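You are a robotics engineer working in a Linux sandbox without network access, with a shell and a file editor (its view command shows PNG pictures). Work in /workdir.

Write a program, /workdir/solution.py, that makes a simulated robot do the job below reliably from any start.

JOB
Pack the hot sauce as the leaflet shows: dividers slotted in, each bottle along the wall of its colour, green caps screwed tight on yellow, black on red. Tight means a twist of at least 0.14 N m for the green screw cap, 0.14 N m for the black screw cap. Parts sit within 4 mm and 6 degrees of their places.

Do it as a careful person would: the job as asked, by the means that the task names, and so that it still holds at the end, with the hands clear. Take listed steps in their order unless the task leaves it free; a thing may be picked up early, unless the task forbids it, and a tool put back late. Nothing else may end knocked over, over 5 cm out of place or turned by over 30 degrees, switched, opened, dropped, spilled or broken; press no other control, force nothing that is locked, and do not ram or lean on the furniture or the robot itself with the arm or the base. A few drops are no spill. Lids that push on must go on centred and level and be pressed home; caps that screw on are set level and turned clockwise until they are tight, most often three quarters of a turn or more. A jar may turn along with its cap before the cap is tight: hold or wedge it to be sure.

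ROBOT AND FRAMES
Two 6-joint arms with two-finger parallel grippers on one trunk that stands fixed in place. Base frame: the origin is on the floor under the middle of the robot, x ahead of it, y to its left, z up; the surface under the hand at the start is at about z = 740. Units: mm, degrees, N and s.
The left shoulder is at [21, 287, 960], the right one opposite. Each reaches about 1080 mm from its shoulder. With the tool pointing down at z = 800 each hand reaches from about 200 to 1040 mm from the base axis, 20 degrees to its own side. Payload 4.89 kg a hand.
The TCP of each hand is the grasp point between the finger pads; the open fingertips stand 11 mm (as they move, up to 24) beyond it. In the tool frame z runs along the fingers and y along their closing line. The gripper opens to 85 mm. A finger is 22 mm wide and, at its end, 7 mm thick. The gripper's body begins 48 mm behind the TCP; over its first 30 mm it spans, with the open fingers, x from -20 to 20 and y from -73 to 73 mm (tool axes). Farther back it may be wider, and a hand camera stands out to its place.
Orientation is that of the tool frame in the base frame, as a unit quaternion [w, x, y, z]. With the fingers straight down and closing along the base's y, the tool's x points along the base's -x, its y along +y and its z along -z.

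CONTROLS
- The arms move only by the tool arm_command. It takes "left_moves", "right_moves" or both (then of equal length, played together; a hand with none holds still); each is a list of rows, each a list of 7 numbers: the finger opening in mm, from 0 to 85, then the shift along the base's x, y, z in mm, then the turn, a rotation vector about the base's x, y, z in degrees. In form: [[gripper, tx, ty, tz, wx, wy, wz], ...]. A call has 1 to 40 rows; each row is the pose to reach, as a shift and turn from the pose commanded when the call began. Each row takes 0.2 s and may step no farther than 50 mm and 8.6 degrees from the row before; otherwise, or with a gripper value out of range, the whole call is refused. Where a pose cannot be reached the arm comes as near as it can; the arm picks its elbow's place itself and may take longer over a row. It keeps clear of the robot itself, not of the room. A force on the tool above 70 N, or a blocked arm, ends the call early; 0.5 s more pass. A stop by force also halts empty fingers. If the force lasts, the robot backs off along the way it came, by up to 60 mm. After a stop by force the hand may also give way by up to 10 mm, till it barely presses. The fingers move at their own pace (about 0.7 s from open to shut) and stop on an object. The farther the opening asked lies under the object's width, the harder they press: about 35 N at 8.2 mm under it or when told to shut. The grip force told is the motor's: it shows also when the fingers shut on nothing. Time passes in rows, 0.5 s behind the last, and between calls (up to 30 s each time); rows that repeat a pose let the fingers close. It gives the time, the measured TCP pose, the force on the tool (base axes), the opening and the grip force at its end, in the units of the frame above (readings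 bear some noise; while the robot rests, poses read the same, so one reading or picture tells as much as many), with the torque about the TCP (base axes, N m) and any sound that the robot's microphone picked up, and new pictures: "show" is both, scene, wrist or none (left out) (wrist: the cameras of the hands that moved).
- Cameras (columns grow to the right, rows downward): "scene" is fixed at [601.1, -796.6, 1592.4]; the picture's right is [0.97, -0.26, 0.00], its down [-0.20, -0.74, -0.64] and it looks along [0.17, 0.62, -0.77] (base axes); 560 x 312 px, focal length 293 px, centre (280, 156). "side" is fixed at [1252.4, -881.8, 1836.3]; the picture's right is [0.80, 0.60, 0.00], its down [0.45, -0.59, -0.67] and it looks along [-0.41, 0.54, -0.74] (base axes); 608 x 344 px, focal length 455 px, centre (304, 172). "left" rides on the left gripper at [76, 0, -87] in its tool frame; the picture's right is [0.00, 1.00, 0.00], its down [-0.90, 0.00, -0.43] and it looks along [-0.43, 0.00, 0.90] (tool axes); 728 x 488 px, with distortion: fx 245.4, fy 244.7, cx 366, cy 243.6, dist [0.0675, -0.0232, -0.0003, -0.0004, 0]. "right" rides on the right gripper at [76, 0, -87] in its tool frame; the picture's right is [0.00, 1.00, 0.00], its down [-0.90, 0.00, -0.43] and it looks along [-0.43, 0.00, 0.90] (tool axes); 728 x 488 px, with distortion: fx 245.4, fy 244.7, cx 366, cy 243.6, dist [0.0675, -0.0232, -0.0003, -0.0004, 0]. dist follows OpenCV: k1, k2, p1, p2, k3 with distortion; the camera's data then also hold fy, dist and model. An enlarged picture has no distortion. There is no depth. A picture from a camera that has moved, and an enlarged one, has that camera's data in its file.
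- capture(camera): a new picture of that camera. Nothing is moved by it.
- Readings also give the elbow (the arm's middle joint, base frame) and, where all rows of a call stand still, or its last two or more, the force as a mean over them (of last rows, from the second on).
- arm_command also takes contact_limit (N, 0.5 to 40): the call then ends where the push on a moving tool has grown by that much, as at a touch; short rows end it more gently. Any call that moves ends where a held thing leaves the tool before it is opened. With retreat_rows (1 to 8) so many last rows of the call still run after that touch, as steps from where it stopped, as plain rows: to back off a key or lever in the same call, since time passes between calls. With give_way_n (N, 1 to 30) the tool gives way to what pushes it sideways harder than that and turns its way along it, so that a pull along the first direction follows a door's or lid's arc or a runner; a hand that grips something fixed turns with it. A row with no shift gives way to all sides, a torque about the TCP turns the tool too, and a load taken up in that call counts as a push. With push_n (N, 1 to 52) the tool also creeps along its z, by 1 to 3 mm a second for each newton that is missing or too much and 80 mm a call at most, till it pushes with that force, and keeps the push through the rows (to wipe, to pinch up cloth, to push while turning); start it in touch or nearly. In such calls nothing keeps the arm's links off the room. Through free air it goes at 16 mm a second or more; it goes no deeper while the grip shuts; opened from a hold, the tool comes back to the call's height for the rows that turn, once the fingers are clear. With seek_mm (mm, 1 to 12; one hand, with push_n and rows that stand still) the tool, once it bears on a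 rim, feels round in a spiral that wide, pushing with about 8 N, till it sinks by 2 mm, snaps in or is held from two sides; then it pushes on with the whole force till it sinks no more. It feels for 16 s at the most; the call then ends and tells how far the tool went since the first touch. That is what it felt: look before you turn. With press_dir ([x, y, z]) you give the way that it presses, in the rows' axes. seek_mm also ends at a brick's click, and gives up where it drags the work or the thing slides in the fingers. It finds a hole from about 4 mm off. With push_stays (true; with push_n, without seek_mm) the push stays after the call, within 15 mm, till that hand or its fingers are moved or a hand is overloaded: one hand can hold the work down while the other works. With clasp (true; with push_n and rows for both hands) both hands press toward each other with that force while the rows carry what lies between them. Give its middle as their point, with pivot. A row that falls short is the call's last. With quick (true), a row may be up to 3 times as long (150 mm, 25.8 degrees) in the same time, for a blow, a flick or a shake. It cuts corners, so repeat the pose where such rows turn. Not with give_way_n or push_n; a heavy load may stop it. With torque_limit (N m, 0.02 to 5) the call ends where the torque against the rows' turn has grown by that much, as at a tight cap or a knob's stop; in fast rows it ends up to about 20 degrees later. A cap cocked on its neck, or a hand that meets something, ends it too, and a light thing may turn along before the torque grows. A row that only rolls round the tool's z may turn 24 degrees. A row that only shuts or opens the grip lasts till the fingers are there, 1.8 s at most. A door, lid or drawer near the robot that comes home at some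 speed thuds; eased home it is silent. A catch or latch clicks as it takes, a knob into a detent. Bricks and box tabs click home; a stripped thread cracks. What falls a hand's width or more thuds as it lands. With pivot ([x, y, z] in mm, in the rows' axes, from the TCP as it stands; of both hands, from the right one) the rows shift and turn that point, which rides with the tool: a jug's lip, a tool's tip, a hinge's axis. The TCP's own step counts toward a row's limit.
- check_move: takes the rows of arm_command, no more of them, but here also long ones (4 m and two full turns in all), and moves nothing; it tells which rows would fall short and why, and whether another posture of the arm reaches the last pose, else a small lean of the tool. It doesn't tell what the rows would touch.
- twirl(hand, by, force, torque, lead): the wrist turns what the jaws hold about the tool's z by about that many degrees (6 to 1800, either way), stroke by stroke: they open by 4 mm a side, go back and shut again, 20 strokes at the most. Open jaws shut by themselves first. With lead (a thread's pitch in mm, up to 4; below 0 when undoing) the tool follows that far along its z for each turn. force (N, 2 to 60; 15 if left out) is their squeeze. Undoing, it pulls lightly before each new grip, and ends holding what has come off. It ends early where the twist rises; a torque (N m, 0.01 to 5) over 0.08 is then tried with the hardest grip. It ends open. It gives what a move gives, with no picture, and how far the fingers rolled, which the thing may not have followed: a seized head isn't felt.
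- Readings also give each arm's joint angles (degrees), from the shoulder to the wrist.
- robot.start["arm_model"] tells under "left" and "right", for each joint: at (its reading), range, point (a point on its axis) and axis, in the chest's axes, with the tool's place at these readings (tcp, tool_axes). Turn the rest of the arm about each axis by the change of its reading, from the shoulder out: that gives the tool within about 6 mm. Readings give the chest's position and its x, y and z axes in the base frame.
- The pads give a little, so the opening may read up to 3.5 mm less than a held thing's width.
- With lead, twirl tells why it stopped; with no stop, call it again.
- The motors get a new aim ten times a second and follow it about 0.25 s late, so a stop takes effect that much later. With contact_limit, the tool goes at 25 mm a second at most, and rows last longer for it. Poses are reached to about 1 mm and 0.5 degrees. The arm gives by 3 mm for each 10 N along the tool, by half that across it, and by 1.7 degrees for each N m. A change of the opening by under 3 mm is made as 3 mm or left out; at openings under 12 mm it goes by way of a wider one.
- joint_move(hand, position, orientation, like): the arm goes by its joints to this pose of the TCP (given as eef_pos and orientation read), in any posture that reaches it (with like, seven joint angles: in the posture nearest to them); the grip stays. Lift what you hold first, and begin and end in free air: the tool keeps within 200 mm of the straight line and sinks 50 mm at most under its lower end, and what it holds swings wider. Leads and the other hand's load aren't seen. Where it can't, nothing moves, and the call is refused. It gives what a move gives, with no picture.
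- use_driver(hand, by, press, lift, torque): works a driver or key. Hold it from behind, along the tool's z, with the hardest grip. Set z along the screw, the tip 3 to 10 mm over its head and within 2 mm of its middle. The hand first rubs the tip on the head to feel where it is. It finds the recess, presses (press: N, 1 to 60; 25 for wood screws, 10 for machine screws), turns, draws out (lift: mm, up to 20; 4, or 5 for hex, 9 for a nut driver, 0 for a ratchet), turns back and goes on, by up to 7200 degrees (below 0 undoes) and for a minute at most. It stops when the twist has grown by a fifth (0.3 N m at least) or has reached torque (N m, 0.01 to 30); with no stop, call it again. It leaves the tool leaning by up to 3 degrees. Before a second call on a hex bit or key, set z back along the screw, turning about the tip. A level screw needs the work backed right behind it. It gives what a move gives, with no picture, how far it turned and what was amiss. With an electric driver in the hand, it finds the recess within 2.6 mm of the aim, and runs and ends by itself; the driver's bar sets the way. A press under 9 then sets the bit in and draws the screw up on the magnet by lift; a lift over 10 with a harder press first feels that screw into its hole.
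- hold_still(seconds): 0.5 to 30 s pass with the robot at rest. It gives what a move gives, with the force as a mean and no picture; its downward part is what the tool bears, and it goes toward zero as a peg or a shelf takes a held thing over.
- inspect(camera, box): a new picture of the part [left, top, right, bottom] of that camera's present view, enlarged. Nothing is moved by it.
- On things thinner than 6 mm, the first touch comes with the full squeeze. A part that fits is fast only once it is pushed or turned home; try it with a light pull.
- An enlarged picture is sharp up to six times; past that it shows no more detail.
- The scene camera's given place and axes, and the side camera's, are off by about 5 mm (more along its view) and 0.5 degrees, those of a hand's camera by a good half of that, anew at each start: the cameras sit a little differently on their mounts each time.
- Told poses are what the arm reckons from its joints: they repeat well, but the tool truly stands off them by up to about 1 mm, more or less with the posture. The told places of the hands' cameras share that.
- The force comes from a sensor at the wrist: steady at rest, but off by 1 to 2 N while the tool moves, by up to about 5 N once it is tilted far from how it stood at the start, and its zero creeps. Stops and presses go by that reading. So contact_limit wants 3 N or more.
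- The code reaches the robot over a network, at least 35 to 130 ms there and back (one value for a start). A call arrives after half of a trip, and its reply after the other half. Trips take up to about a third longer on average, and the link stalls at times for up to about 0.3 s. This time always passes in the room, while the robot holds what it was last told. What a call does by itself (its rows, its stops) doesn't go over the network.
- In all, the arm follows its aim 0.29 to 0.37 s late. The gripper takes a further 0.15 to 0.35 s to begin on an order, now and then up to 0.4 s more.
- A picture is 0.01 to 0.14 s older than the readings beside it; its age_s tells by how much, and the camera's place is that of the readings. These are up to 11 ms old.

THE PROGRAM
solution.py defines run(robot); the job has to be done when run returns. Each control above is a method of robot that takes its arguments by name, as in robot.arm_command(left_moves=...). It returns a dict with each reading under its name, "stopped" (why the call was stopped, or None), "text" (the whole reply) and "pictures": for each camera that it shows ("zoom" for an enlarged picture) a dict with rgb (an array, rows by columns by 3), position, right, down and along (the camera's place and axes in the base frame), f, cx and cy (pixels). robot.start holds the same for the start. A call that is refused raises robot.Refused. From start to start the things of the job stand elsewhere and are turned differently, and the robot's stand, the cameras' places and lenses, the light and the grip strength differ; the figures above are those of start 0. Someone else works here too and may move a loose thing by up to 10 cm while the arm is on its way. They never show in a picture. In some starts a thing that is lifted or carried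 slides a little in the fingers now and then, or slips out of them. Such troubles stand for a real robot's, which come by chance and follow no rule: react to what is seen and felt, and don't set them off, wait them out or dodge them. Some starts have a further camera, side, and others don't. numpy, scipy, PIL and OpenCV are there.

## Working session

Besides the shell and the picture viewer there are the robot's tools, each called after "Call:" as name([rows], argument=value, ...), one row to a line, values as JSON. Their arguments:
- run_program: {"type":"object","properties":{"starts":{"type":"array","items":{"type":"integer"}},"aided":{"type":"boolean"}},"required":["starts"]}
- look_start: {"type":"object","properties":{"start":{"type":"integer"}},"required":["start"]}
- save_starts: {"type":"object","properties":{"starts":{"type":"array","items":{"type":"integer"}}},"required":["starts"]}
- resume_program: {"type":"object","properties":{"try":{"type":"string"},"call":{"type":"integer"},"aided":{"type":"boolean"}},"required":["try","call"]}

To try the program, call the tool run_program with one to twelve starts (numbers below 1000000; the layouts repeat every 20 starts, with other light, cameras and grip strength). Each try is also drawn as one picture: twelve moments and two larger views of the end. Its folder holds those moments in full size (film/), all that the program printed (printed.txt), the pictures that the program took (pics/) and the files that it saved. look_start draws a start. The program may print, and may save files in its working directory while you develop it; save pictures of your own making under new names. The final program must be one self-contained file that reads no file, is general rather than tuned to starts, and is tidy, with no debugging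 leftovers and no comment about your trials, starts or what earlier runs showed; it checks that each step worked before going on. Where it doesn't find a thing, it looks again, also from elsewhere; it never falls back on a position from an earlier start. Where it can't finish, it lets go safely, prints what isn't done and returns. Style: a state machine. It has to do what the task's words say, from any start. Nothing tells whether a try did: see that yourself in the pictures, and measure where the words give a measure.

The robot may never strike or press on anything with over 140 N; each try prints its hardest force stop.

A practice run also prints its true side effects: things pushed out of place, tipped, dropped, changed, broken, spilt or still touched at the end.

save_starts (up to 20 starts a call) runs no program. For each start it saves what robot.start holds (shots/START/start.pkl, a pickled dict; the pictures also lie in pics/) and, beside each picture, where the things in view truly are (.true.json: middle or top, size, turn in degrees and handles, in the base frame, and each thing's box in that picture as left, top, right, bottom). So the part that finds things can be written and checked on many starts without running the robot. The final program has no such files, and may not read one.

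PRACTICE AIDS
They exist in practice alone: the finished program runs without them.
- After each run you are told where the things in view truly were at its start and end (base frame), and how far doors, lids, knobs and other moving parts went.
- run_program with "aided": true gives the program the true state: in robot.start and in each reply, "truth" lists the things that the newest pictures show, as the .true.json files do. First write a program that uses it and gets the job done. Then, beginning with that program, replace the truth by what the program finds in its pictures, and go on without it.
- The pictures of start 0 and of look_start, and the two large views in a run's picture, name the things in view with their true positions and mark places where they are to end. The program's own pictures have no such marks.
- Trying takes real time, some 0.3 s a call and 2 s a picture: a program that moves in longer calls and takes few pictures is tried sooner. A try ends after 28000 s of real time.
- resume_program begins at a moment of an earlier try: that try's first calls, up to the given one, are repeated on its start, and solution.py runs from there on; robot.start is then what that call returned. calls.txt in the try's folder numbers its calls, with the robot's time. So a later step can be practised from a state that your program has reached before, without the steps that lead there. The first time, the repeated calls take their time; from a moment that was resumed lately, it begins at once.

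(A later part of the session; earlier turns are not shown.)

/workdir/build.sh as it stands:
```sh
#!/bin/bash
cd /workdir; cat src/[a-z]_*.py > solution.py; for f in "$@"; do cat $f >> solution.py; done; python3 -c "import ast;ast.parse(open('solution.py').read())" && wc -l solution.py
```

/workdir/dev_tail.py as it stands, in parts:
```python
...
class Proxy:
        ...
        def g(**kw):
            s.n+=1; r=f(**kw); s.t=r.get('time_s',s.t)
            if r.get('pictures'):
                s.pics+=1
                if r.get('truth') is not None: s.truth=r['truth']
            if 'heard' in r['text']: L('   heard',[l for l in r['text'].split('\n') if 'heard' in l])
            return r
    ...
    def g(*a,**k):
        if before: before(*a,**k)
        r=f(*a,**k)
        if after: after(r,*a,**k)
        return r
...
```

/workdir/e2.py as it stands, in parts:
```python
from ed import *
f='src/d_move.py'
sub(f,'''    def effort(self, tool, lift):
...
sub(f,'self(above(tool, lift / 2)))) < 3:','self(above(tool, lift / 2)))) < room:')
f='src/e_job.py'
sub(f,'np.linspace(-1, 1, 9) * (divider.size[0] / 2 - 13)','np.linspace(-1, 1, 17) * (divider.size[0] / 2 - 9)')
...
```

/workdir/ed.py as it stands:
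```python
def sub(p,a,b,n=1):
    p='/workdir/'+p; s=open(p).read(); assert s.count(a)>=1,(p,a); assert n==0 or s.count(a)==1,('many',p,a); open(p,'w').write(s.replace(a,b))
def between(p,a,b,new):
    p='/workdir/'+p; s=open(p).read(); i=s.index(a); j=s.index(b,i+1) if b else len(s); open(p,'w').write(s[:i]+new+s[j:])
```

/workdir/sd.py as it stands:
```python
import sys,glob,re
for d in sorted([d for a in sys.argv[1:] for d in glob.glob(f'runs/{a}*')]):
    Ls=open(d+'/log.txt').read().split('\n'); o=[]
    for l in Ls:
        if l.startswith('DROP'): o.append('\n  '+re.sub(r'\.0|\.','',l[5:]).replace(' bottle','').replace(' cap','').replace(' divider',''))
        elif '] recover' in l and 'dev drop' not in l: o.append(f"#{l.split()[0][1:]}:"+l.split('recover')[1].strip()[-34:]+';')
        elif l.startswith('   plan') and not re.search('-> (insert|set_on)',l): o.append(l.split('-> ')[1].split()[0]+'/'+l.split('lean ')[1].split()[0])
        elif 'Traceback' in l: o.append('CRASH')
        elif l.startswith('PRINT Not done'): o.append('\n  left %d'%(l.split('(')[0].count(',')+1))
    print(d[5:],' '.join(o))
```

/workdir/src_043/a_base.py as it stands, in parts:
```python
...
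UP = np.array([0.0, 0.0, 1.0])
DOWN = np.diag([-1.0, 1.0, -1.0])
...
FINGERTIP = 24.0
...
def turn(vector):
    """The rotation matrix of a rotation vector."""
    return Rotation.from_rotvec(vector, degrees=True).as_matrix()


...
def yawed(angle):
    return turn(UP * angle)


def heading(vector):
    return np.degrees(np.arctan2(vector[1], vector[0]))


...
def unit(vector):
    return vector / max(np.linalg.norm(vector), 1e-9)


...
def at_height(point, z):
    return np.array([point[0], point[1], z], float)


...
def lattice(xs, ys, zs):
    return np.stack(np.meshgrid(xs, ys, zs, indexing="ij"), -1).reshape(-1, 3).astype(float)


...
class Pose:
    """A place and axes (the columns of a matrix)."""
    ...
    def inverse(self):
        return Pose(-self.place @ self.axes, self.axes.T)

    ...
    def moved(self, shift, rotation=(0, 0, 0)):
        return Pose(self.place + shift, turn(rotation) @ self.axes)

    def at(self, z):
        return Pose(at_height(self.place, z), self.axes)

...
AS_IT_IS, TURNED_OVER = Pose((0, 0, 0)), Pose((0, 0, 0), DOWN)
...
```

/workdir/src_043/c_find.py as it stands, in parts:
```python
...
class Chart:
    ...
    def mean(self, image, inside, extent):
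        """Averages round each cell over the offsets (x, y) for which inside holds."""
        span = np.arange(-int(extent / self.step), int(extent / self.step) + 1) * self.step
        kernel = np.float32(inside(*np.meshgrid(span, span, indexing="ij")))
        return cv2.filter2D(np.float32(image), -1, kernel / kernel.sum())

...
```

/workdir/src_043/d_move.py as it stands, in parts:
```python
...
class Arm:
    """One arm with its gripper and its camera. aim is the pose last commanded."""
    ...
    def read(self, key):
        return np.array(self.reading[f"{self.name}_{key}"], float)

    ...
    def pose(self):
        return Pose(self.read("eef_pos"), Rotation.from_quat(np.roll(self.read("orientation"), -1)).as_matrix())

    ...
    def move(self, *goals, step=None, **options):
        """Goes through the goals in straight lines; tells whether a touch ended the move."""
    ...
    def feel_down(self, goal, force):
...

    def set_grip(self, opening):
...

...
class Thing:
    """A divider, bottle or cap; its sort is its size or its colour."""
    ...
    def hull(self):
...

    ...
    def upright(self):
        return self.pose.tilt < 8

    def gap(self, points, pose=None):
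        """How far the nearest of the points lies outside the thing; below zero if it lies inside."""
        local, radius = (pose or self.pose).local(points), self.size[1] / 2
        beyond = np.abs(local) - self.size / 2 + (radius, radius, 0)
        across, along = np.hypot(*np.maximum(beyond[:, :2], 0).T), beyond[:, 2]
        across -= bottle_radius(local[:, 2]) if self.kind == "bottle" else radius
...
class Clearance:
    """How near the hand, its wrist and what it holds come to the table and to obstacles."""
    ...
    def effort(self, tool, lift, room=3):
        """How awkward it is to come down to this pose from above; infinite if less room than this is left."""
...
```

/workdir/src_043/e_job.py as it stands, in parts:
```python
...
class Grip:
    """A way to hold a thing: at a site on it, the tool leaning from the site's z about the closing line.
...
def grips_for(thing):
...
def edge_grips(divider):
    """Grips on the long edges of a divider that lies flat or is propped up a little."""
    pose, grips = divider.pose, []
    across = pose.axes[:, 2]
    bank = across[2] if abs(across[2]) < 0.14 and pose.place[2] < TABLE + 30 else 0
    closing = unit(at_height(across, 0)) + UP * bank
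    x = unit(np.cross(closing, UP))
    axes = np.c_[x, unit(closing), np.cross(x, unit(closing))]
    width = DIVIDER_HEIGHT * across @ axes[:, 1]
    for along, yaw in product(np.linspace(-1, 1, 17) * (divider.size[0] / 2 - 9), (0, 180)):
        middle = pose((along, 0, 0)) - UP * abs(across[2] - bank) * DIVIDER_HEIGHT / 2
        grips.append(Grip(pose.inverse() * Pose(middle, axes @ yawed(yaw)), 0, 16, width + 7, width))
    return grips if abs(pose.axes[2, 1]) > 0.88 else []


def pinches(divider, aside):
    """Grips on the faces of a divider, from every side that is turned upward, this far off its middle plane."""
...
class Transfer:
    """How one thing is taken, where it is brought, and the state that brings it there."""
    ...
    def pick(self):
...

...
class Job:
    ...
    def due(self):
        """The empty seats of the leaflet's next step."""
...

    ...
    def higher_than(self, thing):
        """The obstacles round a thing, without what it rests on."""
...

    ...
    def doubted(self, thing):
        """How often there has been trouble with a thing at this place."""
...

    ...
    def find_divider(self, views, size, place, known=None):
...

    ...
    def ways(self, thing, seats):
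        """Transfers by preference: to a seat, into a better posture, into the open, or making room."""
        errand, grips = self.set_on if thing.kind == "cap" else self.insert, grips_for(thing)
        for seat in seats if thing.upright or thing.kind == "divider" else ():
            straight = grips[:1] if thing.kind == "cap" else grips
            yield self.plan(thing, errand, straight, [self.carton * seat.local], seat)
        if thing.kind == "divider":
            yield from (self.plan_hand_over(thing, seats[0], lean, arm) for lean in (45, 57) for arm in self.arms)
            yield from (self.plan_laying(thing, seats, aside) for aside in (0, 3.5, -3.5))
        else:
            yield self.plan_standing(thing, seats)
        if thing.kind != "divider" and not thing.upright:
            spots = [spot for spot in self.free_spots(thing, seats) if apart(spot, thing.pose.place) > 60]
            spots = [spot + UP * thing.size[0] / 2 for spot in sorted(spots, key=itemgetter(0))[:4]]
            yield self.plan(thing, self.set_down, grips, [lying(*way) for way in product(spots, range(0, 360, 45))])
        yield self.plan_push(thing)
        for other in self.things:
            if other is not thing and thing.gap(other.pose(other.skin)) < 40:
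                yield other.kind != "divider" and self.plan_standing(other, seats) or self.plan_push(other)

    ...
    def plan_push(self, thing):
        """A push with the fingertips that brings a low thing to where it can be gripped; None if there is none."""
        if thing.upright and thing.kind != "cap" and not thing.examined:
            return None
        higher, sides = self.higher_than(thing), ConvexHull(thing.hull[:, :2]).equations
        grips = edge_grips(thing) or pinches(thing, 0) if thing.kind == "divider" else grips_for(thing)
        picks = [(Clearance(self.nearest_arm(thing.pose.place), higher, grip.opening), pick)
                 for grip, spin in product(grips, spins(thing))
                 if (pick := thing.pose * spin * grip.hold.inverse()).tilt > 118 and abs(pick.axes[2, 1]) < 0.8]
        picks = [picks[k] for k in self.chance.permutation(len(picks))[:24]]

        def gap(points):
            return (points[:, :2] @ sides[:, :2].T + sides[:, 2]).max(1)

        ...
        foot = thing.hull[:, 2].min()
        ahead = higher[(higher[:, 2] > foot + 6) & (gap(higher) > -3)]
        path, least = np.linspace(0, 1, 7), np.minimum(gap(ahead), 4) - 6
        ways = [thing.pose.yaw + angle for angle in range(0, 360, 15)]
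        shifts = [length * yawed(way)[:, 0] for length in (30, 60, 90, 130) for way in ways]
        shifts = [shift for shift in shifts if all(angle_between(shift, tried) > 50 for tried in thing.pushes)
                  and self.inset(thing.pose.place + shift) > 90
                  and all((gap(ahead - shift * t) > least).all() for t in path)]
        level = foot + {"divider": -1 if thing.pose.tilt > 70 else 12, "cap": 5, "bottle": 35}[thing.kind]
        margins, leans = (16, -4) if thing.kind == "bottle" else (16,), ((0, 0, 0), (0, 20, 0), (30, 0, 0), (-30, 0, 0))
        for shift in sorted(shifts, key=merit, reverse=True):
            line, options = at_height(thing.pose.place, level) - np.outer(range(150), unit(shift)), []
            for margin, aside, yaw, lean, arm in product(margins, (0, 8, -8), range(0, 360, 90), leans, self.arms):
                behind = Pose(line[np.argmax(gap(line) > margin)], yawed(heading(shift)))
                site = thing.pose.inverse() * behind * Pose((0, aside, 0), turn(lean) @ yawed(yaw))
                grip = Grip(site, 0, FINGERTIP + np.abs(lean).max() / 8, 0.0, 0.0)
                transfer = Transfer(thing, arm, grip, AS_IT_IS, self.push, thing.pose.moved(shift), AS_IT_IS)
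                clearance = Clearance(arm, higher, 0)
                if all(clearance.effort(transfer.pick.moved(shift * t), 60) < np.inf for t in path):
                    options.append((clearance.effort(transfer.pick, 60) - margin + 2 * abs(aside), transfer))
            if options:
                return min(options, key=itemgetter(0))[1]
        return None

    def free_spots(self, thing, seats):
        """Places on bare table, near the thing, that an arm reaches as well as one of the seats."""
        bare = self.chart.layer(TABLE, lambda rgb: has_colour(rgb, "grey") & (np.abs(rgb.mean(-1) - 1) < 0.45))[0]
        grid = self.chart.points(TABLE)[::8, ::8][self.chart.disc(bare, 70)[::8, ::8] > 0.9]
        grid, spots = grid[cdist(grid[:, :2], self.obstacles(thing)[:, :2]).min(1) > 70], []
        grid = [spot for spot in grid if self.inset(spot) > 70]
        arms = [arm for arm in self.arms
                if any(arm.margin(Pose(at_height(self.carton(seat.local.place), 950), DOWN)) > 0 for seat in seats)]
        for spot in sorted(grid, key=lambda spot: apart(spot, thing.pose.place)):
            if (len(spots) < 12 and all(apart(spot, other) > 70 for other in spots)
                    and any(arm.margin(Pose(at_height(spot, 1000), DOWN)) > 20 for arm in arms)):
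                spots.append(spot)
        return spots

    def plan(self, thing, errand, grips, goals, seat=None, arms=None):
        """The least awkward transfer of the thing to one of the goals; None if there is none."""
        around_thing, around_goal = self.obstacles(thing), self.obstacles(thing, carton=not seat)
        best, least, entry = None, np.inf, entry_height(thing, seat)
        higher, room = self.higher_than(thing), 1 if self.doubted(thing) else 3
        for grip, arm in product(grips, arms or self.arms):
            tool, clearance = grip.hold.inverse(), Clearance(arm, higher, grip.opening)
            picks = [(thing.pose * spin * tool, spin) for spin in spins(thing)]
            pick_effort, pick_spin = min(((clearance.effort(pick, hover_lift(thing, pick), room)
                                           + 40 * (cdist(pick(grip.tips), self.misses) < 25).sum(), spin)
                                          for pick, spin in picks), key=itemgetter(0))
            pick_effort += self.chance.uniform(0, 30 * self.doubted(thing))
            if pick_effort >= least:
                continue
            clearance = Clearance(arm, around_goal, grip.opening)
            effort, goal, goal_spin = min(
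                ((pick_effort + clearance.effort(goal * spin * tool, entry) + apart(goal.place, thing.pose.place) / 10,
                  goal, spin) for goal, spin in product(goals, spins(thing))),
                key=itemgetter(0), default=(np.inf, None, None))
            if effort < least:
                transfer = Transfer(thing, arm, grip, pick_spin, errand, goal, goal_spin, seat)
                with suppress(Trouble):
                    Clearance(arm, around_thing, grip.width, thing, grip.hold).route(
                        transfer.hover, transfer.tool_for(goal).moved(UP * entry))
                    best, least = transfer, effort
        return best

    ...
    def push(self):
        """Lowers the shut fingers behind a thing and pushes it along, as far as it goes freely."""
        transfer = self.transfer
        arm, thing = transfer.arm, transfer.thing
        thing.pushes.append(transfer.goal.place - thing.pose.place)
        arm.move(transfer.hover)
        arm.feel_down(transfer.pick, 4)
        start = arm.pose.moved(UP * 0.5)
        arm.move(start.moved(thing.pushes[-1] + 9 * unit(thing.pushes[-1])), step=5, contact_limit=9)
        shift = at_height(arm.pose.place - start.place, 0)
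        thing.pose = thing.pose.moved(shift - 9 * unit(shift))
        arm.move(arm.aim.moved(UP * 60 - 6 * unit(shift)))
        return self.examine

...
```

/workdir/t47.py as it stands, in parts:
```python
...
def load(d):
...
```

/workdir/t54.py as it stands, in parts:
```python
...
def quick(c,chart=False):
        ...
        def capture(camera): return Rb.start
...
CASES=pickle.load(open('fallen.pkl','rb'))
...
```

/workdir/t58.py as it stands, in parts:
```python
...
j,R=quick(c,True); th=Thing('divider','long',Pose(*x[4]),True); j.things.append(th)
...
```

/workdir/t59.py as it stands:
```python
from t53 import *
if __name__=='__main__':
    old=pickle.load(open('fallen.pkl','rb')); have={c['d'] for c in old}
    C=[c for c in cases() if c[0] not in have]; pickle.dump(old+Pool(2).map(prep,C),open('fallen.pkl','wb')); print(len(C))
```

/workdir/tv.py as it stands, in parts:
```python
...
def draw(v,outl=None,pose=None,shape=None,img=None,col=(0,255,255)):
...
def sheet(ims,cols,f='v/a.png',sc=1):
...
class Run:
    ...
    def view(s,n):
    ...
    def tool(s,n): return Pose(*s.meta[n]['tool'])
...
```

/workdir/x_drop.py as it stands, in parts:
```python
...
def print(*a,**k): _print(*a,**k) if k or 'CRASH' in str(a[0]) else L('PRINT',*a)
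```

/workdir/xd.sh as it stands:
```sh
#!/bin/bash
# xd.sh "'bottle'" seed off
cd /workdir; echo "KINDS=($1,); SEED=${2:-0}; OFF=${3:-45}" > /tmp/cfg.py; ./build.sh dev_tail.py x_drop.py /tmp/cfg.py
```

Call:
run_program(starts=[1,6,4,12,17,18], aided=true)

```text
start 1: the program ran to its end; ended at 564 s after 276 calls; force stops 0; side effects: none; picture: runs/043_start1/film.png
truly, at the start (base frame, mm): sauce carton middle [680.0, -54.0, 777.0], turned -98.0 degrees; long divider middle [757.0, 300.0, 776.0], turned -90.0 degrees; short divider middle [715.0, 300.0, 776.0], turned -90.0 degrees; short divider middle [673.0, 300.0, 776.0], turned -90.0 degrees; yellow sauce bottle middle [761.0, -420.0, 810.0], turned -45.0 degrees; yellow sauce bottle middle [451.0, -190.0, 810.0], turned -172.0 degrees; yellow sauce bottle middle [789.0, -203.0, 810.0], turned 4.0 degrees; red sauce bottle middle [893.0, -288.0, 810.0], turned -126.0 degrees; red sauce bottle middle [534.0, -230.0, 810.0], turned 50.0 degrees; red sauce bottle middle [789.0, -308.0, 810.0], turned 128.0 degrees; green screw cap middle [454.0, 51.0, 748.0], turned -88.0 degrees; green screw cap middle [681.0, -507.0, 748.0], turned 58.0 degrees; green screw cap middle [513.0, 153.0, 748.0], turned 160.0 degrees; black screw cap middle [604.0, 271.0, 748.0], turned -107.0 degrees; black screw cap middle [699.0, -221.0, 748.0], turned -90.0 degrees; black screw cap middle [548.0, 267.0, 748.0], turned -96.0 degrees
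truly, at the end (base frame, mm): sauce carton middle [679.0, -58.0, 777.0], turned -99.0 degrees; long divider middle [680.0, -58.0, 779.0], turned 81.0 degrees; short divider middle [684.0, -33.0, 779.0], turned -9.0 degrees; short divider middle [676.0, -83.0, 779.0], turned 171.0 degrees; yellow sauce bottle middle [761.0, -420.0, 810.0], turned -45.0 degrees; yellow sauce bottle middle [451.0, -190.0, 810.0], turned -172.0 degrees; yellow sauce bottle middle [789.0, -203.0, 810.0], turned 4.0 degrees; red sauce bottle middle [893.0, -288.0, 810.0], turned -126.0 degrees; red sauce bottle middle [534.0, -230.0, 810.0], turned 50.0 degrees; red sauce bottle middle [789.0, -308.0, 810.0], turned 128.0 degrees; green screw cap middle [454.0, 51.0, 748.0], turned -88.0 degrees; green screw cap middle [681.0, -507.0, 748.0], turned 58.0 degrees; green screw cap middle [513.0, 153.0, 748.0], turned 160.0 degrees; black screw cap middle [604.0, 271.0, 748.0], turned -107.0 degrees; black screw cap middle [699.0, -221.0, 748.0], turned -90.0 degrees; black screw cap middle [548.0, 267.0, 748.0], turned -96.0 degrees

start 6: the program ran to its end; ended at 532 s after 282 calls; force stops 0; side effects: none; picture: runs/043_start6/film.png
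truly, at the start (base frame, mm): sauce carton middle [594.0, 19.0, 777.0], turned 106.0 degrees; long divider middle [707.0, 250.0, 776.0], turned -90.0 degrees; short divider middle [665.0, 250.0, 776.0], turned -90.0 degrees; short divider middle [623.0, 250.0, 776.0], turned -90.0 degrees; yellow sauce bottle middle [436.0, -175.0, 810.0], turned -45.0 degrees; yellow sauce bottle middle [525.0, -406.0, 810.0], turned 22.0 degrees; yellow sauce bottle middle [737.0, -7.0, 810.0], turned -106.0 degrees; red sauce bottle middle [746.0, -432.0, 810.0], turned -36.0 degrees; red sauce bottle middle [729.0, -241.0, 810.0], turned 32.0 degrees; red sauce bottle middle [535.0, -249.0, 810.0], turned 85.0 degrees; green screw cap middle [403.0, 262.0, 748.0], turned 74.0 degrees; green screw cap middle [443.0, -340.0, 748.0], turned -49.0 degrees; green screw cap middle [554.0, 236.0, 748.0], turned -141.0 degrees; black screw cap middle [417.0, -5.0, 748.0], turned -127.0 degrees; black screw cap middle [397.0, -60.0, 748.0], turned -96.0 degrees; black screw cap middle [466.0, 343.0, 748.0], turned -4.0 degrees
truly, at the end (base frame, mm): sauce carton middle [594.0, 19.0, 777.0], turned 106.0 degrees; long divider middle [667.0, 118.0, 754.0], turned -64.0 degrees; short divider middle [667.0, 251.0, 776.0], turned -90.0 degrees; short divider middle [623.0, 250.0, 776.0], turned -90.0 degrees; yellow sauce bottle middle [436.0, -175.0, 810.0], turned -45.0 degrees; yellow sauce bottle middle [525.0, -406.0, 810.0], turned 22.0 degrees; yellow sauce bottle middle [737.0, -7.0, 810.0], turned -106.0 degrees; red sauce bottle middle [746.0, -432.0, 810.0], turned -36.0 degrees; red sauce bottle middle [729.0, -241.0, 810.0], turned 32.0 degrees; red sauce bottle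 middle [535.0, -249.0, 810.0], turned 85.0 degrees; green screw cap middle [403.0, 262.0, 748.0], turned 74.0 degrees; green screw cap middle [443.0, -340.0, 748.0], turned -49.0 degrees; green screw cap middle [554.0, 236.0, 748.0], turned -141.0 degrees; black screw cap middle [417.0, -5.0, 748.0], turned -127.0 degrees; black screw cap middle [397.0, -60.0, 748.0], turned -96.0 degrees; black screw cap middle [466.0, 343.0, 748.0], turned -4.0 degrees

start 4: the program ran to its end; ended at 456 s after 237 calls; force stops 0; side effects: none; picture: runs/043_start4/film.png
truly, at the start (base frame, mm): sauce carton middle [702.0, 37.0, 777.0], turned 0.0 degrees; long divider middle [807.0, 350.0, 776.0], turned -90.0 degrees; short divider middle [765.0, 350.0, 776.0], turned -90.0 degrees; short divider middle [723.0, 350.0, 776.0], turned -90.0 degrees; yellow sauce bottle middle [832.0, -105.0, 810.0], turned -164.0 degrees; yellow sauce bottle middle [638.0, -151.0, 810.0], turned 108.0 degrees; yellow sauce bottle middle [719.0, -156.0, 810.0], turned -66.0 degrees; red sauce bottle middle [552.0, -238.0, 810.0], turned -76.0 degrees; red sauce bottle middle [563.0, 145.0, 810.0], turned -99.0 degrees; red sauce bottle middle [804.0, -223.0, 810.0], turned -173.0 degrees; green screw cap middle [599.0, 331.0, 748.0], turned 103.0 degrees; green screw cap middle [520.0, -136.0, 748.0], turned -145.0 degrees; green screw cap middle [832.0, 161.0, 748.0], turned -41.0 degrees; black screw cap middle [767.0, 212.0, 748.0], turned 119.0 degrees; black screw cap middle [519.0, 38.0, 748.0], turned 13.0 degrees; black screw cap middle [546.0, 405.0, 748.0], turned -75.0 degrees
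truly, at the end (base frame, mm): sauce carton middle [704.0, 36.0, 777.0], turned 2.0 degrees; long divider middle [704.0, 36.0, 779.0], turned -178.0 degrees; short divider middle [729.0, 37.0, 779.0], turned 92.0 degrees; short divider middle [678.0, 35.0, 779.0], turned 92.0 degrees; yellow sauce bottle middle [832.0, -105.0, 810.0], turned -164.0 degrees; yellow sauce bottle middle [638.0, -151.0, 810.0], turned 108.0 degrees; yellow sauce bottle middle [719.0, -156.0, 810.0], turned -66.0 degrees; red sauce bottle middle [552.0, -238.0, 810.0], turned -76.0 degrees; red sauce bottle middle [563.0, 145.0, 810.0], turned -99.0 degrees; red sauce bottle middle [804.0, -223.0, 810.0], turned -173.0 degrees; green screw cap middle [599.0, 331.0, 748.0], turned 103.0 degrees; green screw cap middle [520.0, -136.0, 748.0], turned -145.0 degrees; green screw cap middle [832.0, 161.0, 748.0], turned -41.0 degrees; black screw cap middle [767.0, 212.0, 748.0], turned 119.0 degrees; black screw cap middle [519.0, 38.0, 748.0], turned 13.0 degrees; black screw cap middle [546.0, 405.0, 748.0], turned -75.0 degrees

start 12: the program ran to its end; ended at 409 s after 211 calls; force stops 0; side effects: none; picture: runs/043_start12/film.png
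truly, at the start (base frame, mm): sauce carton middle [620.0, 47.0, 777.0], turned -92.0 degrees; long divider middle [707.0, 350.0, 776.0], turned -90.0 degrees; short divider middle [665.0, 350.0, 776.0], turned -90.0 degrees; short divider middle [623.0, 350.0, 776.0], turned -90.0 degrees; yellow sauce bottle middle [750.0, 138.0, 810.0], turned -65.0 degrees; yellow sauce bottle middle [431.0, -255.0, 810.0], turned 111.0 degrees; yellow sauce bottle middle [621.0, -415.0, 810.0], turned -45.0 degrees; red sauce bottle middle [564.0, -309.0, 810.0], turned -173.0 degrees; red sauce bottle middle [469.0, -164.0, 810.0], turned 147.0 degrees; red sauce bottle middle [685.0, -296.0, 810.0], turned 133.0 degrees; green screw cap middle [740.0, -14.0, 748.0], turned -32.0 degrees; green screw cap middle [636.0, -186.0, 748.0], turned 5.0 degrees; green screw cap middle [444.0, 399.0, 748.0], turned -66.0 degrees; black screw cap middle [476.0, 256.0, 748.0], turned -28.0 degrees; black screw cap middle [443.0, 42.0, 748.0], turned 6.0 degrees; black screw cap middle [797.0, 396.0, 748.0], turned 34.0 degrees
truly, at the end (base frame, mm): sauce carton middle [620.0, 47.0, 777.0], turned -92.0 degrees; long divider middle [620.0, 47.0, 779.0], turned 88.0 degrees; short divider middle [621.0, 73.0, 779.0], turned -2.0 degrees; short divider middle [619.0, 21.0, 779.0], turned 178.0 degrees; yellow sauce bottle middle [750.0, 138.0, 810.0], turned -65.0 degrees; yellow sauce bottle middle [431.0, -255.0, 810.0], turned 111.0 degrees; yellow sauce bottle middle [621.0, -415.0, 810.0], turned -45.0 degrees; red sauce bottle middle [564.0, -309.0, 810.0], turned -173.0 degrees; red sauce bottle middle [469.0, -164.0, 810.0], turned 147.0 degrees; red sauce bottle middle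 [685.0, -296.0, 810.0], turned 133.0 degrees; green screw cap middle [740.0, -14.0, 748.0], turned -32.0 degrees; green screw cap middle [636.0, -186.0, 748.0], turned 5.0 degrees; green screw cap middle [444.0, 399.0, 748.0], turned -66.0 degrees; black screw cap middle [476.0, 256.0, 748.0], turned -28.0 degrees; black screw cap middle [443.0, 42.0, 748.0], turned 6.0 degrees; black screw cap middle [797.0, 396.0, 748.0], turned 34.0 degrees

start 17: the program ran to its end; ended at 814 s after 392 calls; force stops 0; side effects: none; picture: runs/043_start17/film.png
truly, at the start (base frame, mm): sauce carton middle [731.0, -30.0, 777.0], turned 116.0 degrees; long divider middle [807.0, 250.0, 776.0], turned -90.0 degrees; short divider middle [765.0, 250.0, 776.0], turned -90.0 degrees; short divider middle [723.0, 250.0, 776.0], turned -90.0 degrees; yellow sauce bottle middle [720.0, -238.0, 810.0], turned 60.0 degrees; yellow sauce bottle middle [510.0, -531.0, 810.0], turned 60.0 degrees; yellow sauce bottle middle [507.0, -29.0, 810.0], turned -100.0 degrees; red sauce bottle middle [662.0, -309.0, 810.0], turned 175.0 degrees; red sauce bottle middle [526.0, -302.0, 810.0], turned -108.0 degrees; red sauce bottle middle [602.0, -445.0, 810.0], turned 174.0 degrees; green screw cap middle [577.0, 154.0, 748.0], turned -1.0 degrees; green screw cap middle [552.0, -205.0, 748.0], turned -140.0 degrees; green screw cap middle [596.0, 250.0, 748.0], turned -3.0 degrees; black screw cap middle [525.0, 356.0, 748.0], turned -16.0 degrees; black screw cap middle [875.0, -488.0, 748.0], turned -108.0 degrees; black screw cap middle [510.0, 145.0, 748.0], turned 5.0 degrees
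truly, at the end (base frame, mm): sauce carton middle [729.0, -33.0, 777.0], turned 117.0 degrees; long divider middle [729.0, -32.0, 779.0], turned -63.0 degrees; short divider middle [718.0, -9.0, 779.0], turned -153.0 degrees; short divider middle [741.0, -55.0, 779.0], turned 27.0 degrees; yellow sauce bottle middle [720.0, -238.0, 810.0], turned 60.0 degrees; yellow sauce bottle middle [510.0, -531.0, 810.0], turned 60.0 degrees; yellow sauce bottle middle [507.0, -29.0, 810.0], turned -100.0 degrees; red sauce bottle middle [662.0, -309.0, 810.0], turned 175.0 degrees; red sauce bottle middle [526.0, -302.0, 810.0], turned -108.0 degrees; red sauce bottle middle [602.0, -445.0, 810.0], turned 174.0 degrees; green screw cap middle [577.0, 154.0, 748.0], turned -1.0 degrees; green screw cap middle [552.0, -205.0, 748.0], turned -140.0 degrees; green screw cap middle [596.0, 250.0, 748.0], turned -3.0 degrees; black screw cap middle [525.0, 356.0, 748.0], turned -16.0 degrees; black screw cap middle [875.0, -488.0, 748.0], turned -108.0 degrees; black screw cap middle [510.0, 145.0, 748.0], turned 5.0 degrees

start 18: the program ran to its end; ended at 631 s after 320 calls; force stops 0; side effects: none; picture: runs/043_start18/film.png
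truly, at the start (base frame, mm): sauce carton middle [630.0, -23.0, 777.0], turned 56.0 degrees; long divider middle [707.0, 300.0, 776.0], turned -90.0 degrees; short divider middle [665.0, 300.0, 776.0], turned -90.0 degrees; short divider middle [623.0, 300.0, 776.0], turned -90.0 degrees; yellow sauce bottle middle [625.0, -208.0, 810.0], turned -93.0 degrees; yellow sauce bottle middle [433.0, -88.0, 810.0], turned -157.0 degrees; yellow sauce bottle middle [565.0, -329.0, 810.0], turned 8.0 degrees; red sauce bottle middle [537.0, -207.0, 810.0], turned 66.0 degrees; red sauce bottle middle [421.0, 36.0, 810.0], turned -124.0 degrees; red sauce bottle middle [649.0, -446.0, 810.0], turned -11.0 degrees; green screw cap middle [436.0, 131.0, 748.0], turned -84.0 degrees; green screw cap middle [744.0, -262.0, 748.0], turned 89.0 degrees; green screw cap middle [574.0, 202.0, 748.0], turned -69.0 degrees; black screw cap middle [501.0, 213.0, 748.0], turned 121.0 degrees; black screw cap middle [408.0, -260.0, 748.0], turned 92.0 degrees; black screw cap middle [693.0, 164.0, 748.0], turned 37.0 degrees
truly, at the end (base frame, mm): sauce carton middle [629.0, -22.0, 777.0], turned 56.0 degrees; long divider middle [630.0, -21.0, 779.0], turned -124.0 degrees; short divider middle [616.0, -43.0, 779.0], turned -34.0 degrees; short divider middle [643.0, 0.0, 779.0], turned 146.0 degrees; yellow sauce bottle middle [625.0, -208.0, 810.0], turned -93.0 degrees; yellow sauce bottle middle [433.0, -88.0, 810.0], turned -157.0 degrees; yellow sauce bottle middle [565.0, -329.0, 810.0], turned 8.0 degrees; red sauce bottle middle [537.0, -207.0, 810.0], turned 66.0 degrees; red sauce bottle middle [421.0, 36.0, 810.0], turned -124.0 degrees; red sauce bottle middle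 [649.0, -446.0, 810.0], turned -11.0 degrees; green screw cap middle [436.0, 131.0, 748.0], turned -84.0 degrees; green screw cap middle [744.0, -262.0, 748.0], turned 89.0 degrees; green screw cap middle [574.0, 202.0, 748.0], turned -69.0 degrees; black screw cap middle [501.0, 213.0, 748.0], turned 121.0 degrees; black screw cap middle [408.0, -260.0, 748.0], turned 92.0 degrees; black screw cap middle [693.0, 164.0, 748.0], turned 37.0 degrees
```

```bash
cd /workdir && python3 sd.py 043; grep -vE "^   (pic|in sight)" runs/043_start6/log.txt | grep -v "carton \[" | sed -n '12,50p' | cut -c1-160
```

```text
043_start1 
  short at [677 -32 908] -> [([688, -8, 812], 90)] hand_over/0 
  short at [686  -5 909] -> [([685, 42, 774], 14)] push/30 set_down/25 hand_over/1 
  left 12
043_start12 
  short at [618  22 893] -> [([619, 22, 779], 0)] 
  short at [628 118 908] -> [([638, 162, 775], 8)] set_down/8 hand_over/1 
  left 12
043_start17 
  long at [730 -31 908] -> [([713, 11, 792], 91)] set_down/57 hand_over/0 
  short at [739 -11 908] -> [([729, 7, 813], 90)] hand_over/0 
  short at [731  63 907] -> [([726, 93, 770], 21)] set_down/28 hand_over/0 #322:not feel right between the fingers; hand_over/0 
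  left 12
043_start18 
  long at [629 -23 893] -> [([629, -7, 812], 29)] 
  short at [616 -23 908] -> [([611, -18, 813], 90)] hand_over/0 
  short at [628  43 909] -> [([628, 117, 744], 90)] push/0 hand_over/0 
  left 12
043_start4 
  long at [702  37 908] -> [([724, 36, 785], 86)] hand_over/0 #114:e reached for something in the way; hand_over/0 
  left 12
043_start6 
  long at [615  60 908] -> [([667, 118, 754], 87)] #103:no long divider is within reach; #147:no long divider is within reach; #191:no long divider is within reach; #235:no long divider is within reach; 
  left 15
DROP long divider at [615.  60. 908.] -> [([667.0, 118.0, 754.0], 87)]
[58 t115 p23 cpu19] recover dev drop
PRINT Trouble: dev drop
[59 t116 p23 cpu19] survey 
[77 t141 p31 cpu27] find_dividers 
[84 t162 p34 cpu27] look_into_carton 
   measure long divider 0.03 None
   measure long divider 0.13 None
   measure long divider 0.03 None
[95 t182 p40 cpu28] find_fallen_dividers 
   fallen [('long divider', array([668., 118., 754.]), 87, 'err [ 0.6 -0.1  0.2] yaw 0.1 ttilt 87')]
[103 t195 p44 cpu30] choose 
[103 t195 p44 cpu33] recover no long divider is within reach
PRINT Trouble: no long divider is within reach
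[104 t200 p44 cpu33] survey 
[121 t224 p52 cpu42] find_dividers 
[128 t246 p55 cpu42] look_into_carton 
   measure long divider 0.03 None
   measure long divider 0.08 None
   measure long divider 0.03 None
[139 t265 p61 cpu43] find_fallen_dividers 
   fallen [('long divider', array([668., 118., 754.]), 87, 'err [ 0.6 -0.   0.1] yaw 0.1 ttilt 87')]
[147 t278 p65 cpu45] choose 
[147 t278 p65 cpu47] recover no long divider is within reach
PRINT Trouble: no long divider is within reach
[148 t284 p65 cpu47] survey 
[165 t307 p73 cpu56] find_dividers 
[172 t329 p76 cpu57] look_into_carton 
   measure long divider 0.03 None
   measure long divider 0.09 None
   measure long divider 0.02 None
[183 t348 p82 cpu57] find_fallen_dividers 
   fallen [('long divider', array([668., 118., 754.]), 87, 'err [ 0.6 -0.1 -0.2] yaw 0.1 ttilt 87')]
[191 t361 p86 cpu59] choose 
[191 t361 p86 cpu62] recover no long divider is within reach
PRINT Trouble: no long divider is within reach
[192 t366 p86 cpu62] survey 
[209 t389 p94 cpu70] find_dividers 
[216 t410 p97 cpu71] look_into_carton 
```

```bash
cd /workdir && python3 t59.py && cat > t61.py <<'E'
from t54 import *
c=[c for c in CASES if c['d'][5:]=='043_start6'][0]; j,R=quick(c,True); grp=c['grp'][:4]
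V=[R.view(n) for n in grp]; place=at_height(np.mean([R.tool(n)((60,0,0)) for n in grp],0),765); p=j.find_divider(V,'long',place)[1]
pickle.dump((p.place,p.axes),open('/tmp/p6.pkl','wb')); th=Thing('divider','long',p,True); j.things.append(th); hi=j.higher_than(th)
print(th.hull.round()[[0,1,4,5]],p.axes[2])
print([round(Clearance(j.arms[0],hi,g.opening)(p*g.hold.inverse()),1) for g in edge_grips(th)])
ims=[]
for v in V:
    im=draw(v,None,p,th.shape); ims.append(cv2.resize(im,(400,int(400*im.shape[0]/im.shape[1]))))
sheet(ims,4)
E
python3 t61.py
```

```text
12
[[673.  34. 742.]
 [731.  62. 746.]
 [604. 175. 759.]
 [662. 202. 763.]] [0.11 0.99 0.06]
[np.float64(0.0), np.float64(0.0), np.float64(0.0), np.float64(0.0), np.float64(0.0), np.float64(0.0), np.float64(0.0), np.float64(0.0), np.float64(0.0), np.float64(0.0), np.float64(0.0), np.float64(0.0), np.float64(0.0), np.float64(0.0), np.float64(0.0), np.float64(0.0), np.float64(0.0), np.float64(0.0), np.float64(0.0), np.float64(0.0), np.float64(0.0), np.float64(0.0), np.float64(0.0), np.float64(0.0), np.float64(0.0), np.float64(0.0), np.float64(0.0), np.float64(0.0), np.float64(0.0), np.float64(0.0), np.float64(0.0), np.float64(0.0), np.float64(0.0), np.float64(0.0)]
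```

View /workdir/v/a.png

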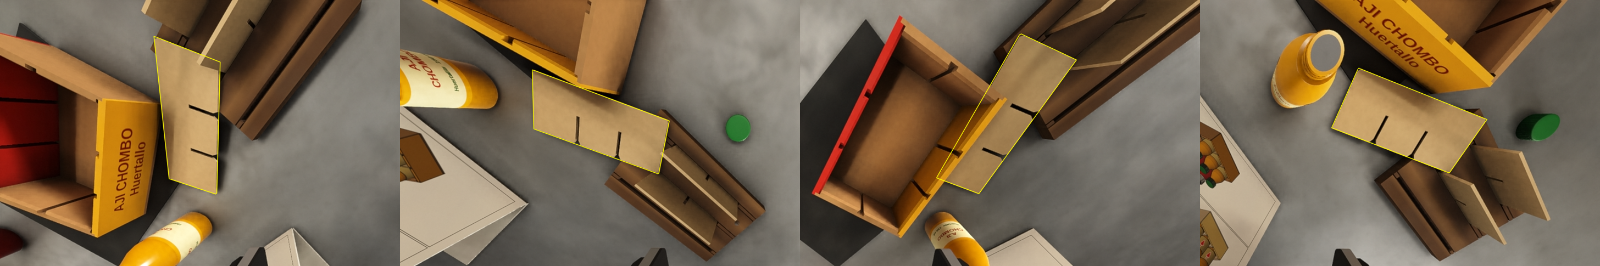

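```bash
cd /workdir && python3 - <<'E'
from ed import *
P='src/e_job.py'
between(P,'        margins, leans = (16, -4)','    def free_spots','''        margins = (16, -4) if thing.kind == "bottle" else (16, 11)
        asides = (0, 8, -8) + (30, -30, 55, -55) * (thing.kind == "divider")
        leans = ((0, 0, 0), (0, 20, 0), (30, 0, 0), (-30, 0, 0))
        for shift in sorted(shifts, key=merit, reverse=True):
            track, options = Pose(at_height(thing.pose.place, level), yawed(heading(shift))), []
            for margin, aside, yaw, lean, arm in product(margins, asides, range(0, 360, 90), leans, self.arms):
                line = track(lattice(range(0, -150, -1), [aside], [0]))
                behind = Pose(line[np.argmax(gap(line) > margin)], track.axes @ turn(lean) @ yawed(yaw))
                grip = Grip(thing.pose.inverse() * behind, 0, FINGERTIP + np.abs(lean).max() / 8, 0.0, 0.0)
                transfer = Transfer(thing, arm, grip, AS_IT_IS, self.push, thing.pose.moved(shift), AS_IT_IS)
                clearance = Clearance(arm, higher, 0)
                if gap(line)[0] < 0 and all(clearance.effort(transfer.pick.moved(shift * t), 60) < np.inf for t in path):
                    options.append((clearance.effort(transfer.pick, 60) - 3 * margin + 2 * abs(aside), transfer))
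            if options:
                return min(options, key=itemgetter(0))[1]
        return None

''')
sub(P,'thing.gap(other.pose(other.skin)) < 40','thing.gap(other.pose(other.skin)) < 60')
sub(P,'margins = (16, -4) if thing.kind == "bottle" else (16, 11)','margins = (16, -4) if thing.kind == "bottle" else (16,)')
sub(P,'- 3 * margin +','- margin +')
E
cat > t62.py <<'E'
from t54 import *
c=[c for c in CASES if c['d'][5:]=='043_start6'][0]; j,R=quick(c,True); th=Thing('divider','long',Pose(*pickle.load(open('/tmp/p6.pkl','rb'))),True); j.things.append(th)
for k in range(2):
    t0=time.process_time(); w=next(filter(None,j.ways(th,j.due())),None)
    print(w and (str(w.thing),w.errand.__name__,w.pick.place.round(),round(180-w.pick.tilt),(w.goal.place-w.thing.pose.place).round()),'%.0fs'%(time.process_time()-t0))
    if w and w.thing is not th: w.thing.pose=w.goal
E
python3 t62.py
```

```text
('yellow bottle', 'set_down', array([737.,  -7., 888.]), 0, array([-107., -223.,    0.])) 6s
None 3s
```

```bash
cd /workdir && python3 - <<'E'
from ed import *
P='src/e_job.py'
sub(P,'''        margins = (16, -4) if thing.kind == "bottle" else (16,)
        asides = (0, 8, -8) + (30, -30, 55, -55) * (thing.kind == "divider")
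''','''        # The fingertips come down behind the thing, or else on it: on a bottle's flank or a flat divider's face.
        margins = (16, -4) if thing.kind == "bottle" else (16, -20, -40) if thing.flat else (16,)
''')
sub(P,'''product(margins, asides, range(0, 360, 90), leans, self.arms):''','''product(margins, (0, 8, -8), range(0, 360, 90), leans, self.arms):''')
sub(P,'''if gap(line)[0] < 0 and all(clearance''','''if all(clearance''')
sub(P,'{"divider": -1 if thing.pose.tilt > 70 else 12,','{"divider": -1 if thing.flat else 12,')
sub(P,'''        arm.feel_down(transfer.pick, 4)
        start = arm.pose.moved(UP * 0.5)
        arm.move(start.moved(thing.pushes[-1] + 9 * unit(thing.pushes[-1])), step=5, contact_limit=9)
''','''        arm.feel_down(transfer.pick, 4)
        start = arm.pose.moved(UP * 0.5)
        on_top = thing.flat and thing.gap([start(UP * FINGERTIP)]) < 6
        manner = {"push_n": 7, "press_dir": [0, 0, -1]} if on_top else {"contact_limit": 9}
        arm.move(start.moved(thing.pushes[-1] + 9 * unit(thing.pushes[-1])), step=5, **manner)
''')
sub(P,'return grips if abs(pose.axes[2, 1]) > 0.88 else []','return grips if divider.flat else []')
sub(P,'grips = edge_grips(thing) or pinches(thing, 0) if thing.kind == "divider" else grips_for(thing)','grips = grips_for(thing) if thing.kind != "divider" else edge_grips(thing) or pinches(thing, 0)')
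sub('src/d_move.py','''        return self.pose.tilt < 8
''','''        return self.pose.tilt < 8

    @property
    def flat(self):
        """Whether it is a divider that lies on its face, or is propped up a little at most."""
        return self.kind == "divider" and abs(self.pose.axes[2, 1]) > 0.88
''')
E
python3 t62.py; python3 t51.py | grep -E "038"
```

```text
('long divider', 'push', array([668., 118., 765.]), 0, array([ 13., -27.,   0.])) 3s
('long divider', 'push', array([668., 118., 765.]), 0, array([ 13., -27.,   0.])) 3s
038_start43 [721, 35, 783] 92 n0.90 None 2s None 2s
```

```bash
cd /workdir && python3 t58.py | cut -c1-60 | sed -n '5,14p'; cat >> t58.py <<'E'
for op in (71,69):
  for lean in (0,15,-15,30,-30):
    best=[]
    for al in np.arange(-70,70,3):
      for yaw in(0,180):
        closing=unit(at_height(th.pose.axes[:,2],0)); x=unit(np.cross(closing,UP)); axes=np.c_[x,closing,np.cross(x,closing)]
        g=Grip(th.pose.inverse()*Pose(th.pose((al,0,0))-UP*1.6,axes@yawed(yaw)),lean,16,op,64); best.append((round(Clearance(j.arms[0],hi,op)(th.pose*g.hold.inverse()),1),al,yaw))
    print(op,lean,max(best))
E
python3 t58.py | tail -10
```

```text
[-76.  13.  -1.] 71 0.0 12.1 inf
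[-67.  13.  -1.] 71 0.0 10.2 inf
[-59.  13.  -1.] 71 0.0 8.4 inf
[-50.  13.  -1.] 71 0.5 6.5 inf
[-41.  13.  -1.] 71 0.9 5.3 inf
[-32.  13.  -1.] 71 0.0 5.2 inf
[-24.  13.  -1.] 71 0.0 6.3 inf
[-15.  13.  -1.] 71 0.0 8.6 inf
[-6. 13. -1.] 71 0.0 11.2 inf
[ 3. 13. -1.] 71 0.6 12.6 inf
71 0 (np.float64(1.3), np.int64(-37), 180)
71 15 (np.float64(0.7), np.int64(-1), 180)
71 -15 (np.float64(0.7), np.int64(-1), 0)
71 30 (np.float64(0.0), np.int64(68), 180)
71 -30 (np.float64(0.0), np.int64(68), 180)
69 0 (np.float64(1.9), np.int64(-37), 180)
69 15 (np.float64(0.9), np.int64(-1), 180)
69 -15 (np.float64(0.9), np.int64(-1), 0)
69 30 (np.float64(0.1), np.int64(-49), 180)
69 -30 (np.float64(0.1), np.int64(-49), 0)
```

```bash
cd /workdir && python3 - <<'E'
from ed import *
sub('src/e_job.py','higher, room = self.higher_than(thing), 1 if self.doubted(thing) else 3','higher, room = self.higher_than(thing), 3 / (1 + self.doubted(thing)) ** 2')
E
python3 t51.py | grep 038; ./xd.sh "'divider'" 0 -10; echo "DROPPED.update({0:1,1:1,2:1})" >> solution.py; grep -nE "^\[[0-9]+ .*recover" runs/038_start43/log.txt | head -2; sed -n '56,60p' runs/043_start6/calls.txt | cut -c1-120; grep -iE "left the tool" runs/038_start43/calls.txt | cut -c1-150 | head -2
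```

```text
038_start43 [721, 35, 783] 92 n0.90 None 2s hand_over left site [-41.  13.  -1.] tilt 0 gap 0.9 0s
1930 solution.py
19:[56 t112 p22 cpu17] recover the part slipped out of the fingers
50:[110 t212 p47 cpu30] recover no long divider is within reach
56 113.2 s arm_command
57 114.7 s hold_still
58 114.8 s capture
59 116.1 s arm_command
60 118.0 s arm_command
```

Call:
resume_program(try="043_start6", call=59, aided=true)

```text
start 6: the program ran to its end; ended at 867 s after 390 calls; force stops 0; side effects: none; picture: runs/044_start6/film.png
truly, at the start (base frame, mm): sauce carton middle [594.0, 19.0, 777.0], turned 106.0 degrees; long divider middle [707.0, 250.0, 776.0], turned -90.0 degrees; short divider middle [665.0, 250.0, 776.0], turned -90.0 degrees; short divider middle [623.0, 250.0, 776.0], turned -90.0 degrees; yellow sauce bottle middle [436.0, -175.0, 810.0], turned -45.0 degrees; yellow sauce bottle middle [525.0, -406.0, 810.0], turned 22.0 degrees; yellow sauce bottle middle [737.0, -7.0, 810.0], turned -106.0 degrees; red sauce bottle middle [746.0, -432.0, 810.0], turned -36.0 degrees; red sauce bottle middle [729.0, -241.0, 810.0], turned 32.0 degrees; red sauce bottle middle [535.0, -249.0, 810.0], turned 85.0 degrees; green screw cap middle [403.0, 262.0, 748.0], turned 74.0 degrees; green screw cap middle [443.0, -340.0, 748.0], turned -49.0 degrees; green screw cap middle [554.0, 236.0, 748.0], turned -141.0 degrees; black screw cap middle [417.0, -5.0, 748.0], turned -127.0 degrees; black screw cap middle [397.0, -60.0, 748.0], turned -96.0 degrees; black screw cap middle [466.0, 343.0, 748.0], turned -4.0 degrees
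truly, at the end (base frame, mm): sauce carton middle [594.0, 19.0, 777.0], turned 106.0 degrees; long divider middle [670.0, 113.0, 754.0], turned -63.0 degrees; short divider middle [665.0, 251.0, 776.0], turned -90.0 degrees; short divider middle [623.0, 250.0, 776.0], turned -90.0 degrees; yellow sauce bottle middle [436.0, -175.0, 810.0], turned -45.0 degrees; yellow sauce bottle middle [525.0, -406.0, 810.0], turned 22.0 degrees; yellow sauce bottle middle [810.0, 191.0, 810.0], turned -76.0 degrees; red sauce bottle middle [746.0, -432.0, 810.0], turned -36.0 degrees; red sauce bottle middle [729.0, -241.0, 810.0], turned 32.0 degrees; red sauce bottle middle [535.0, -249.0, 810.0], turned 85.0 degrees; green screw cap middle [403.0, 262.0, 748.0], turned 74.0 degrees; green screw cap middle [443.0, -340.0, 748.0], turned -49.0 degrees; green screw cap middle [554.0, 236.0, 748.0], turned -141.0 degrees; black screw cap middle [417.0, -5.0, 748.0], turned -127.0 degrees; black screw cap middle [397.0, -60.0, 748.0], turned -96.0 degrees; black screw cap middle [466.0, 343.0, 748.0], turned -4.0 degrees
```

```bash
cd /workdir && grep -E "plan|pushed|examined|recover|feel|fallen \[" runs/044_start6/log.txt | cut -c1-150 | head -40
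```

```text
   fallen [('long divider', array([668., 118., 754.]), 87, 'err [ 0.5 -0.3  0.3] yaw 0.2 ttilt 87')]
   plan long divider [667.5 117.7 754.3] left lean 0 roll 41 -> push (array([680.8,  90.8, 754.3]), 87)
   feel True at [669.1 118.1 781.1] above goal 15.4
   pushed [ 12.7 -27.    0. ] to [680.7  90.6 754.3]
   examined [668.3 116.6 753.9] 87 err [ 0.3 -0.4 -0.1] yaw -0.0 ttilt 87
   plan yellow bottle [736.7  -7.6 810. ] left lean 0 roll -7 -> set_down (array([810., 190., 810.]), 0)
   feel False at [736.8  -6.7 886.2] above goal -1.4
   feel True at [809.8 190.4 886.1] above goal 7.7
[94 t303 p37 cpu32] recover no long divider is within reach
   fallen [('long divider', array([668., 117., 754.]), 87, 'err [ 0.2 -0.3  0. ] yaw 0.0 ttilt 87')]
   plan long divider [668.2 116.7 754. ] left lean 0 roll 56 -> push (array([753.5,  18.6, 754. ]), 87)
   feel True at [667.9 116.5 781. ] above goal 15.5
   pushed [ 85.3 -98.1   0. ] to [753.1  19.2 754. ]
   examined [668.7 116.1 754.2] 88 err [-0.3  0.1  0.2] yaw 0.2 ttilt 87
[155 t419 p63 cpu49] recover no long divider is within reach
   fallen [('long divider', array([669., 116., 754.]), 87, 'err [-0.1 -0.  -0.1] yaw 0.1 ttilt 87')]
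   plan long divider [668.9 116.  753.9] left lean 0 roll 56 -> push (array([754.4,  18. , 753.9]), 87)
   feel True at [668.8 116.5 781. ] above goal 15.6
   pushed [ 85.4 -98.    0. ] to [754.4  18.  753.9]
   examined [669.4 115.3 754.1] 87 err [0.4 0.3 0.1] yaw 0.3 ttilt 87
[217 t537 p89 cpu65] recover no long divider is within reach
   fallen [('long divider', array([669., 115., 754.]), 87, 'err [ 0.3  0.1 -0.3] yaw 0.2 ttilt 87')]
   plan long divider [669.3 115.1 753.7] left lean 0 roll 56 -> push (array([754.9,  17.2, 753.7]), 87)
   feel True at [669.2 115.4 781. ] above goal 15.7
   pushed [ 85.6 -97.9   0. ] to [755.1  17.2 753.7]
   examined [669.5 113.9 754.1] 88 err [ 0.5 -0.1  0.1] yaw 0.0 ttilt 87
[279 t655 p115 cpu82] recover no long divider is within reach
   fallen [('long divider', array([669., 114., 754.]), 87, 'err [ 0.5 -0.1 -0.2] yaw -0.1 ttilt 87')]
   plan long divider [669.5 113.9 753.8] left lean 0 roll 57 -> push (array([756.3,  17.1, 753.8]), 87)
   feel True at [669.1 113.5 780.8] above goal 15.5
   pushed [ 86.9 -96.7   0. ] to [756.7  17.1 753.8]
   examined [670.2 113.4 754. ] 87 err [ 0.2  0.4 -0. ] yaw 0.0 ttilt 87
[341 t775 p141 cpu100] recover no long divider is within reach
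   fallen [('long divider', array([670., 113., 754.]), 87, 'err [ 0.1  0.3 -0.2] yaw -0.1 ttilt 87')]
```

```bash
cd /workdir && cat > /tmp/x.py <<'E'

def run(robot):
    def T(): return [(t['centre'],t['yaw']) for t in robot.capture(camera='scene')['truth'] if 'long' in t['name']][0]
    a=Arm(robot,'left'); a.set_grip(0.0); a.move(a.aim.at(900)); c,y=T(); print(c,y)
    for yaw,d,kw in ((0,(-40,0,0),dict(push_n=7,press_dir=[0,0,-1])),(0,(0,40,0),dict(push_n=7)),(0,(40,0,0),dict(push_n=20)),(0,(0,-40,0),{})):
        c,y=T(); p=Pose(at_height(c,742+24),DOWN); a.move(p.at(800)); a.feel_down(p.at(760),4); f0=a.read('force'); z0=a.pose.place[2]
        a.move(a.pose.moved(np.array(d)-UP*(0 if kw else 1)),step=5,**kw); print(d,kw,f0,z0,a.read('force'),a.pose.place,np.subtract(T()[0],c)); a.move(a.aim.at(800))
E
./build.sh /tmp/x.py
```

```text
1821 solution.py
```

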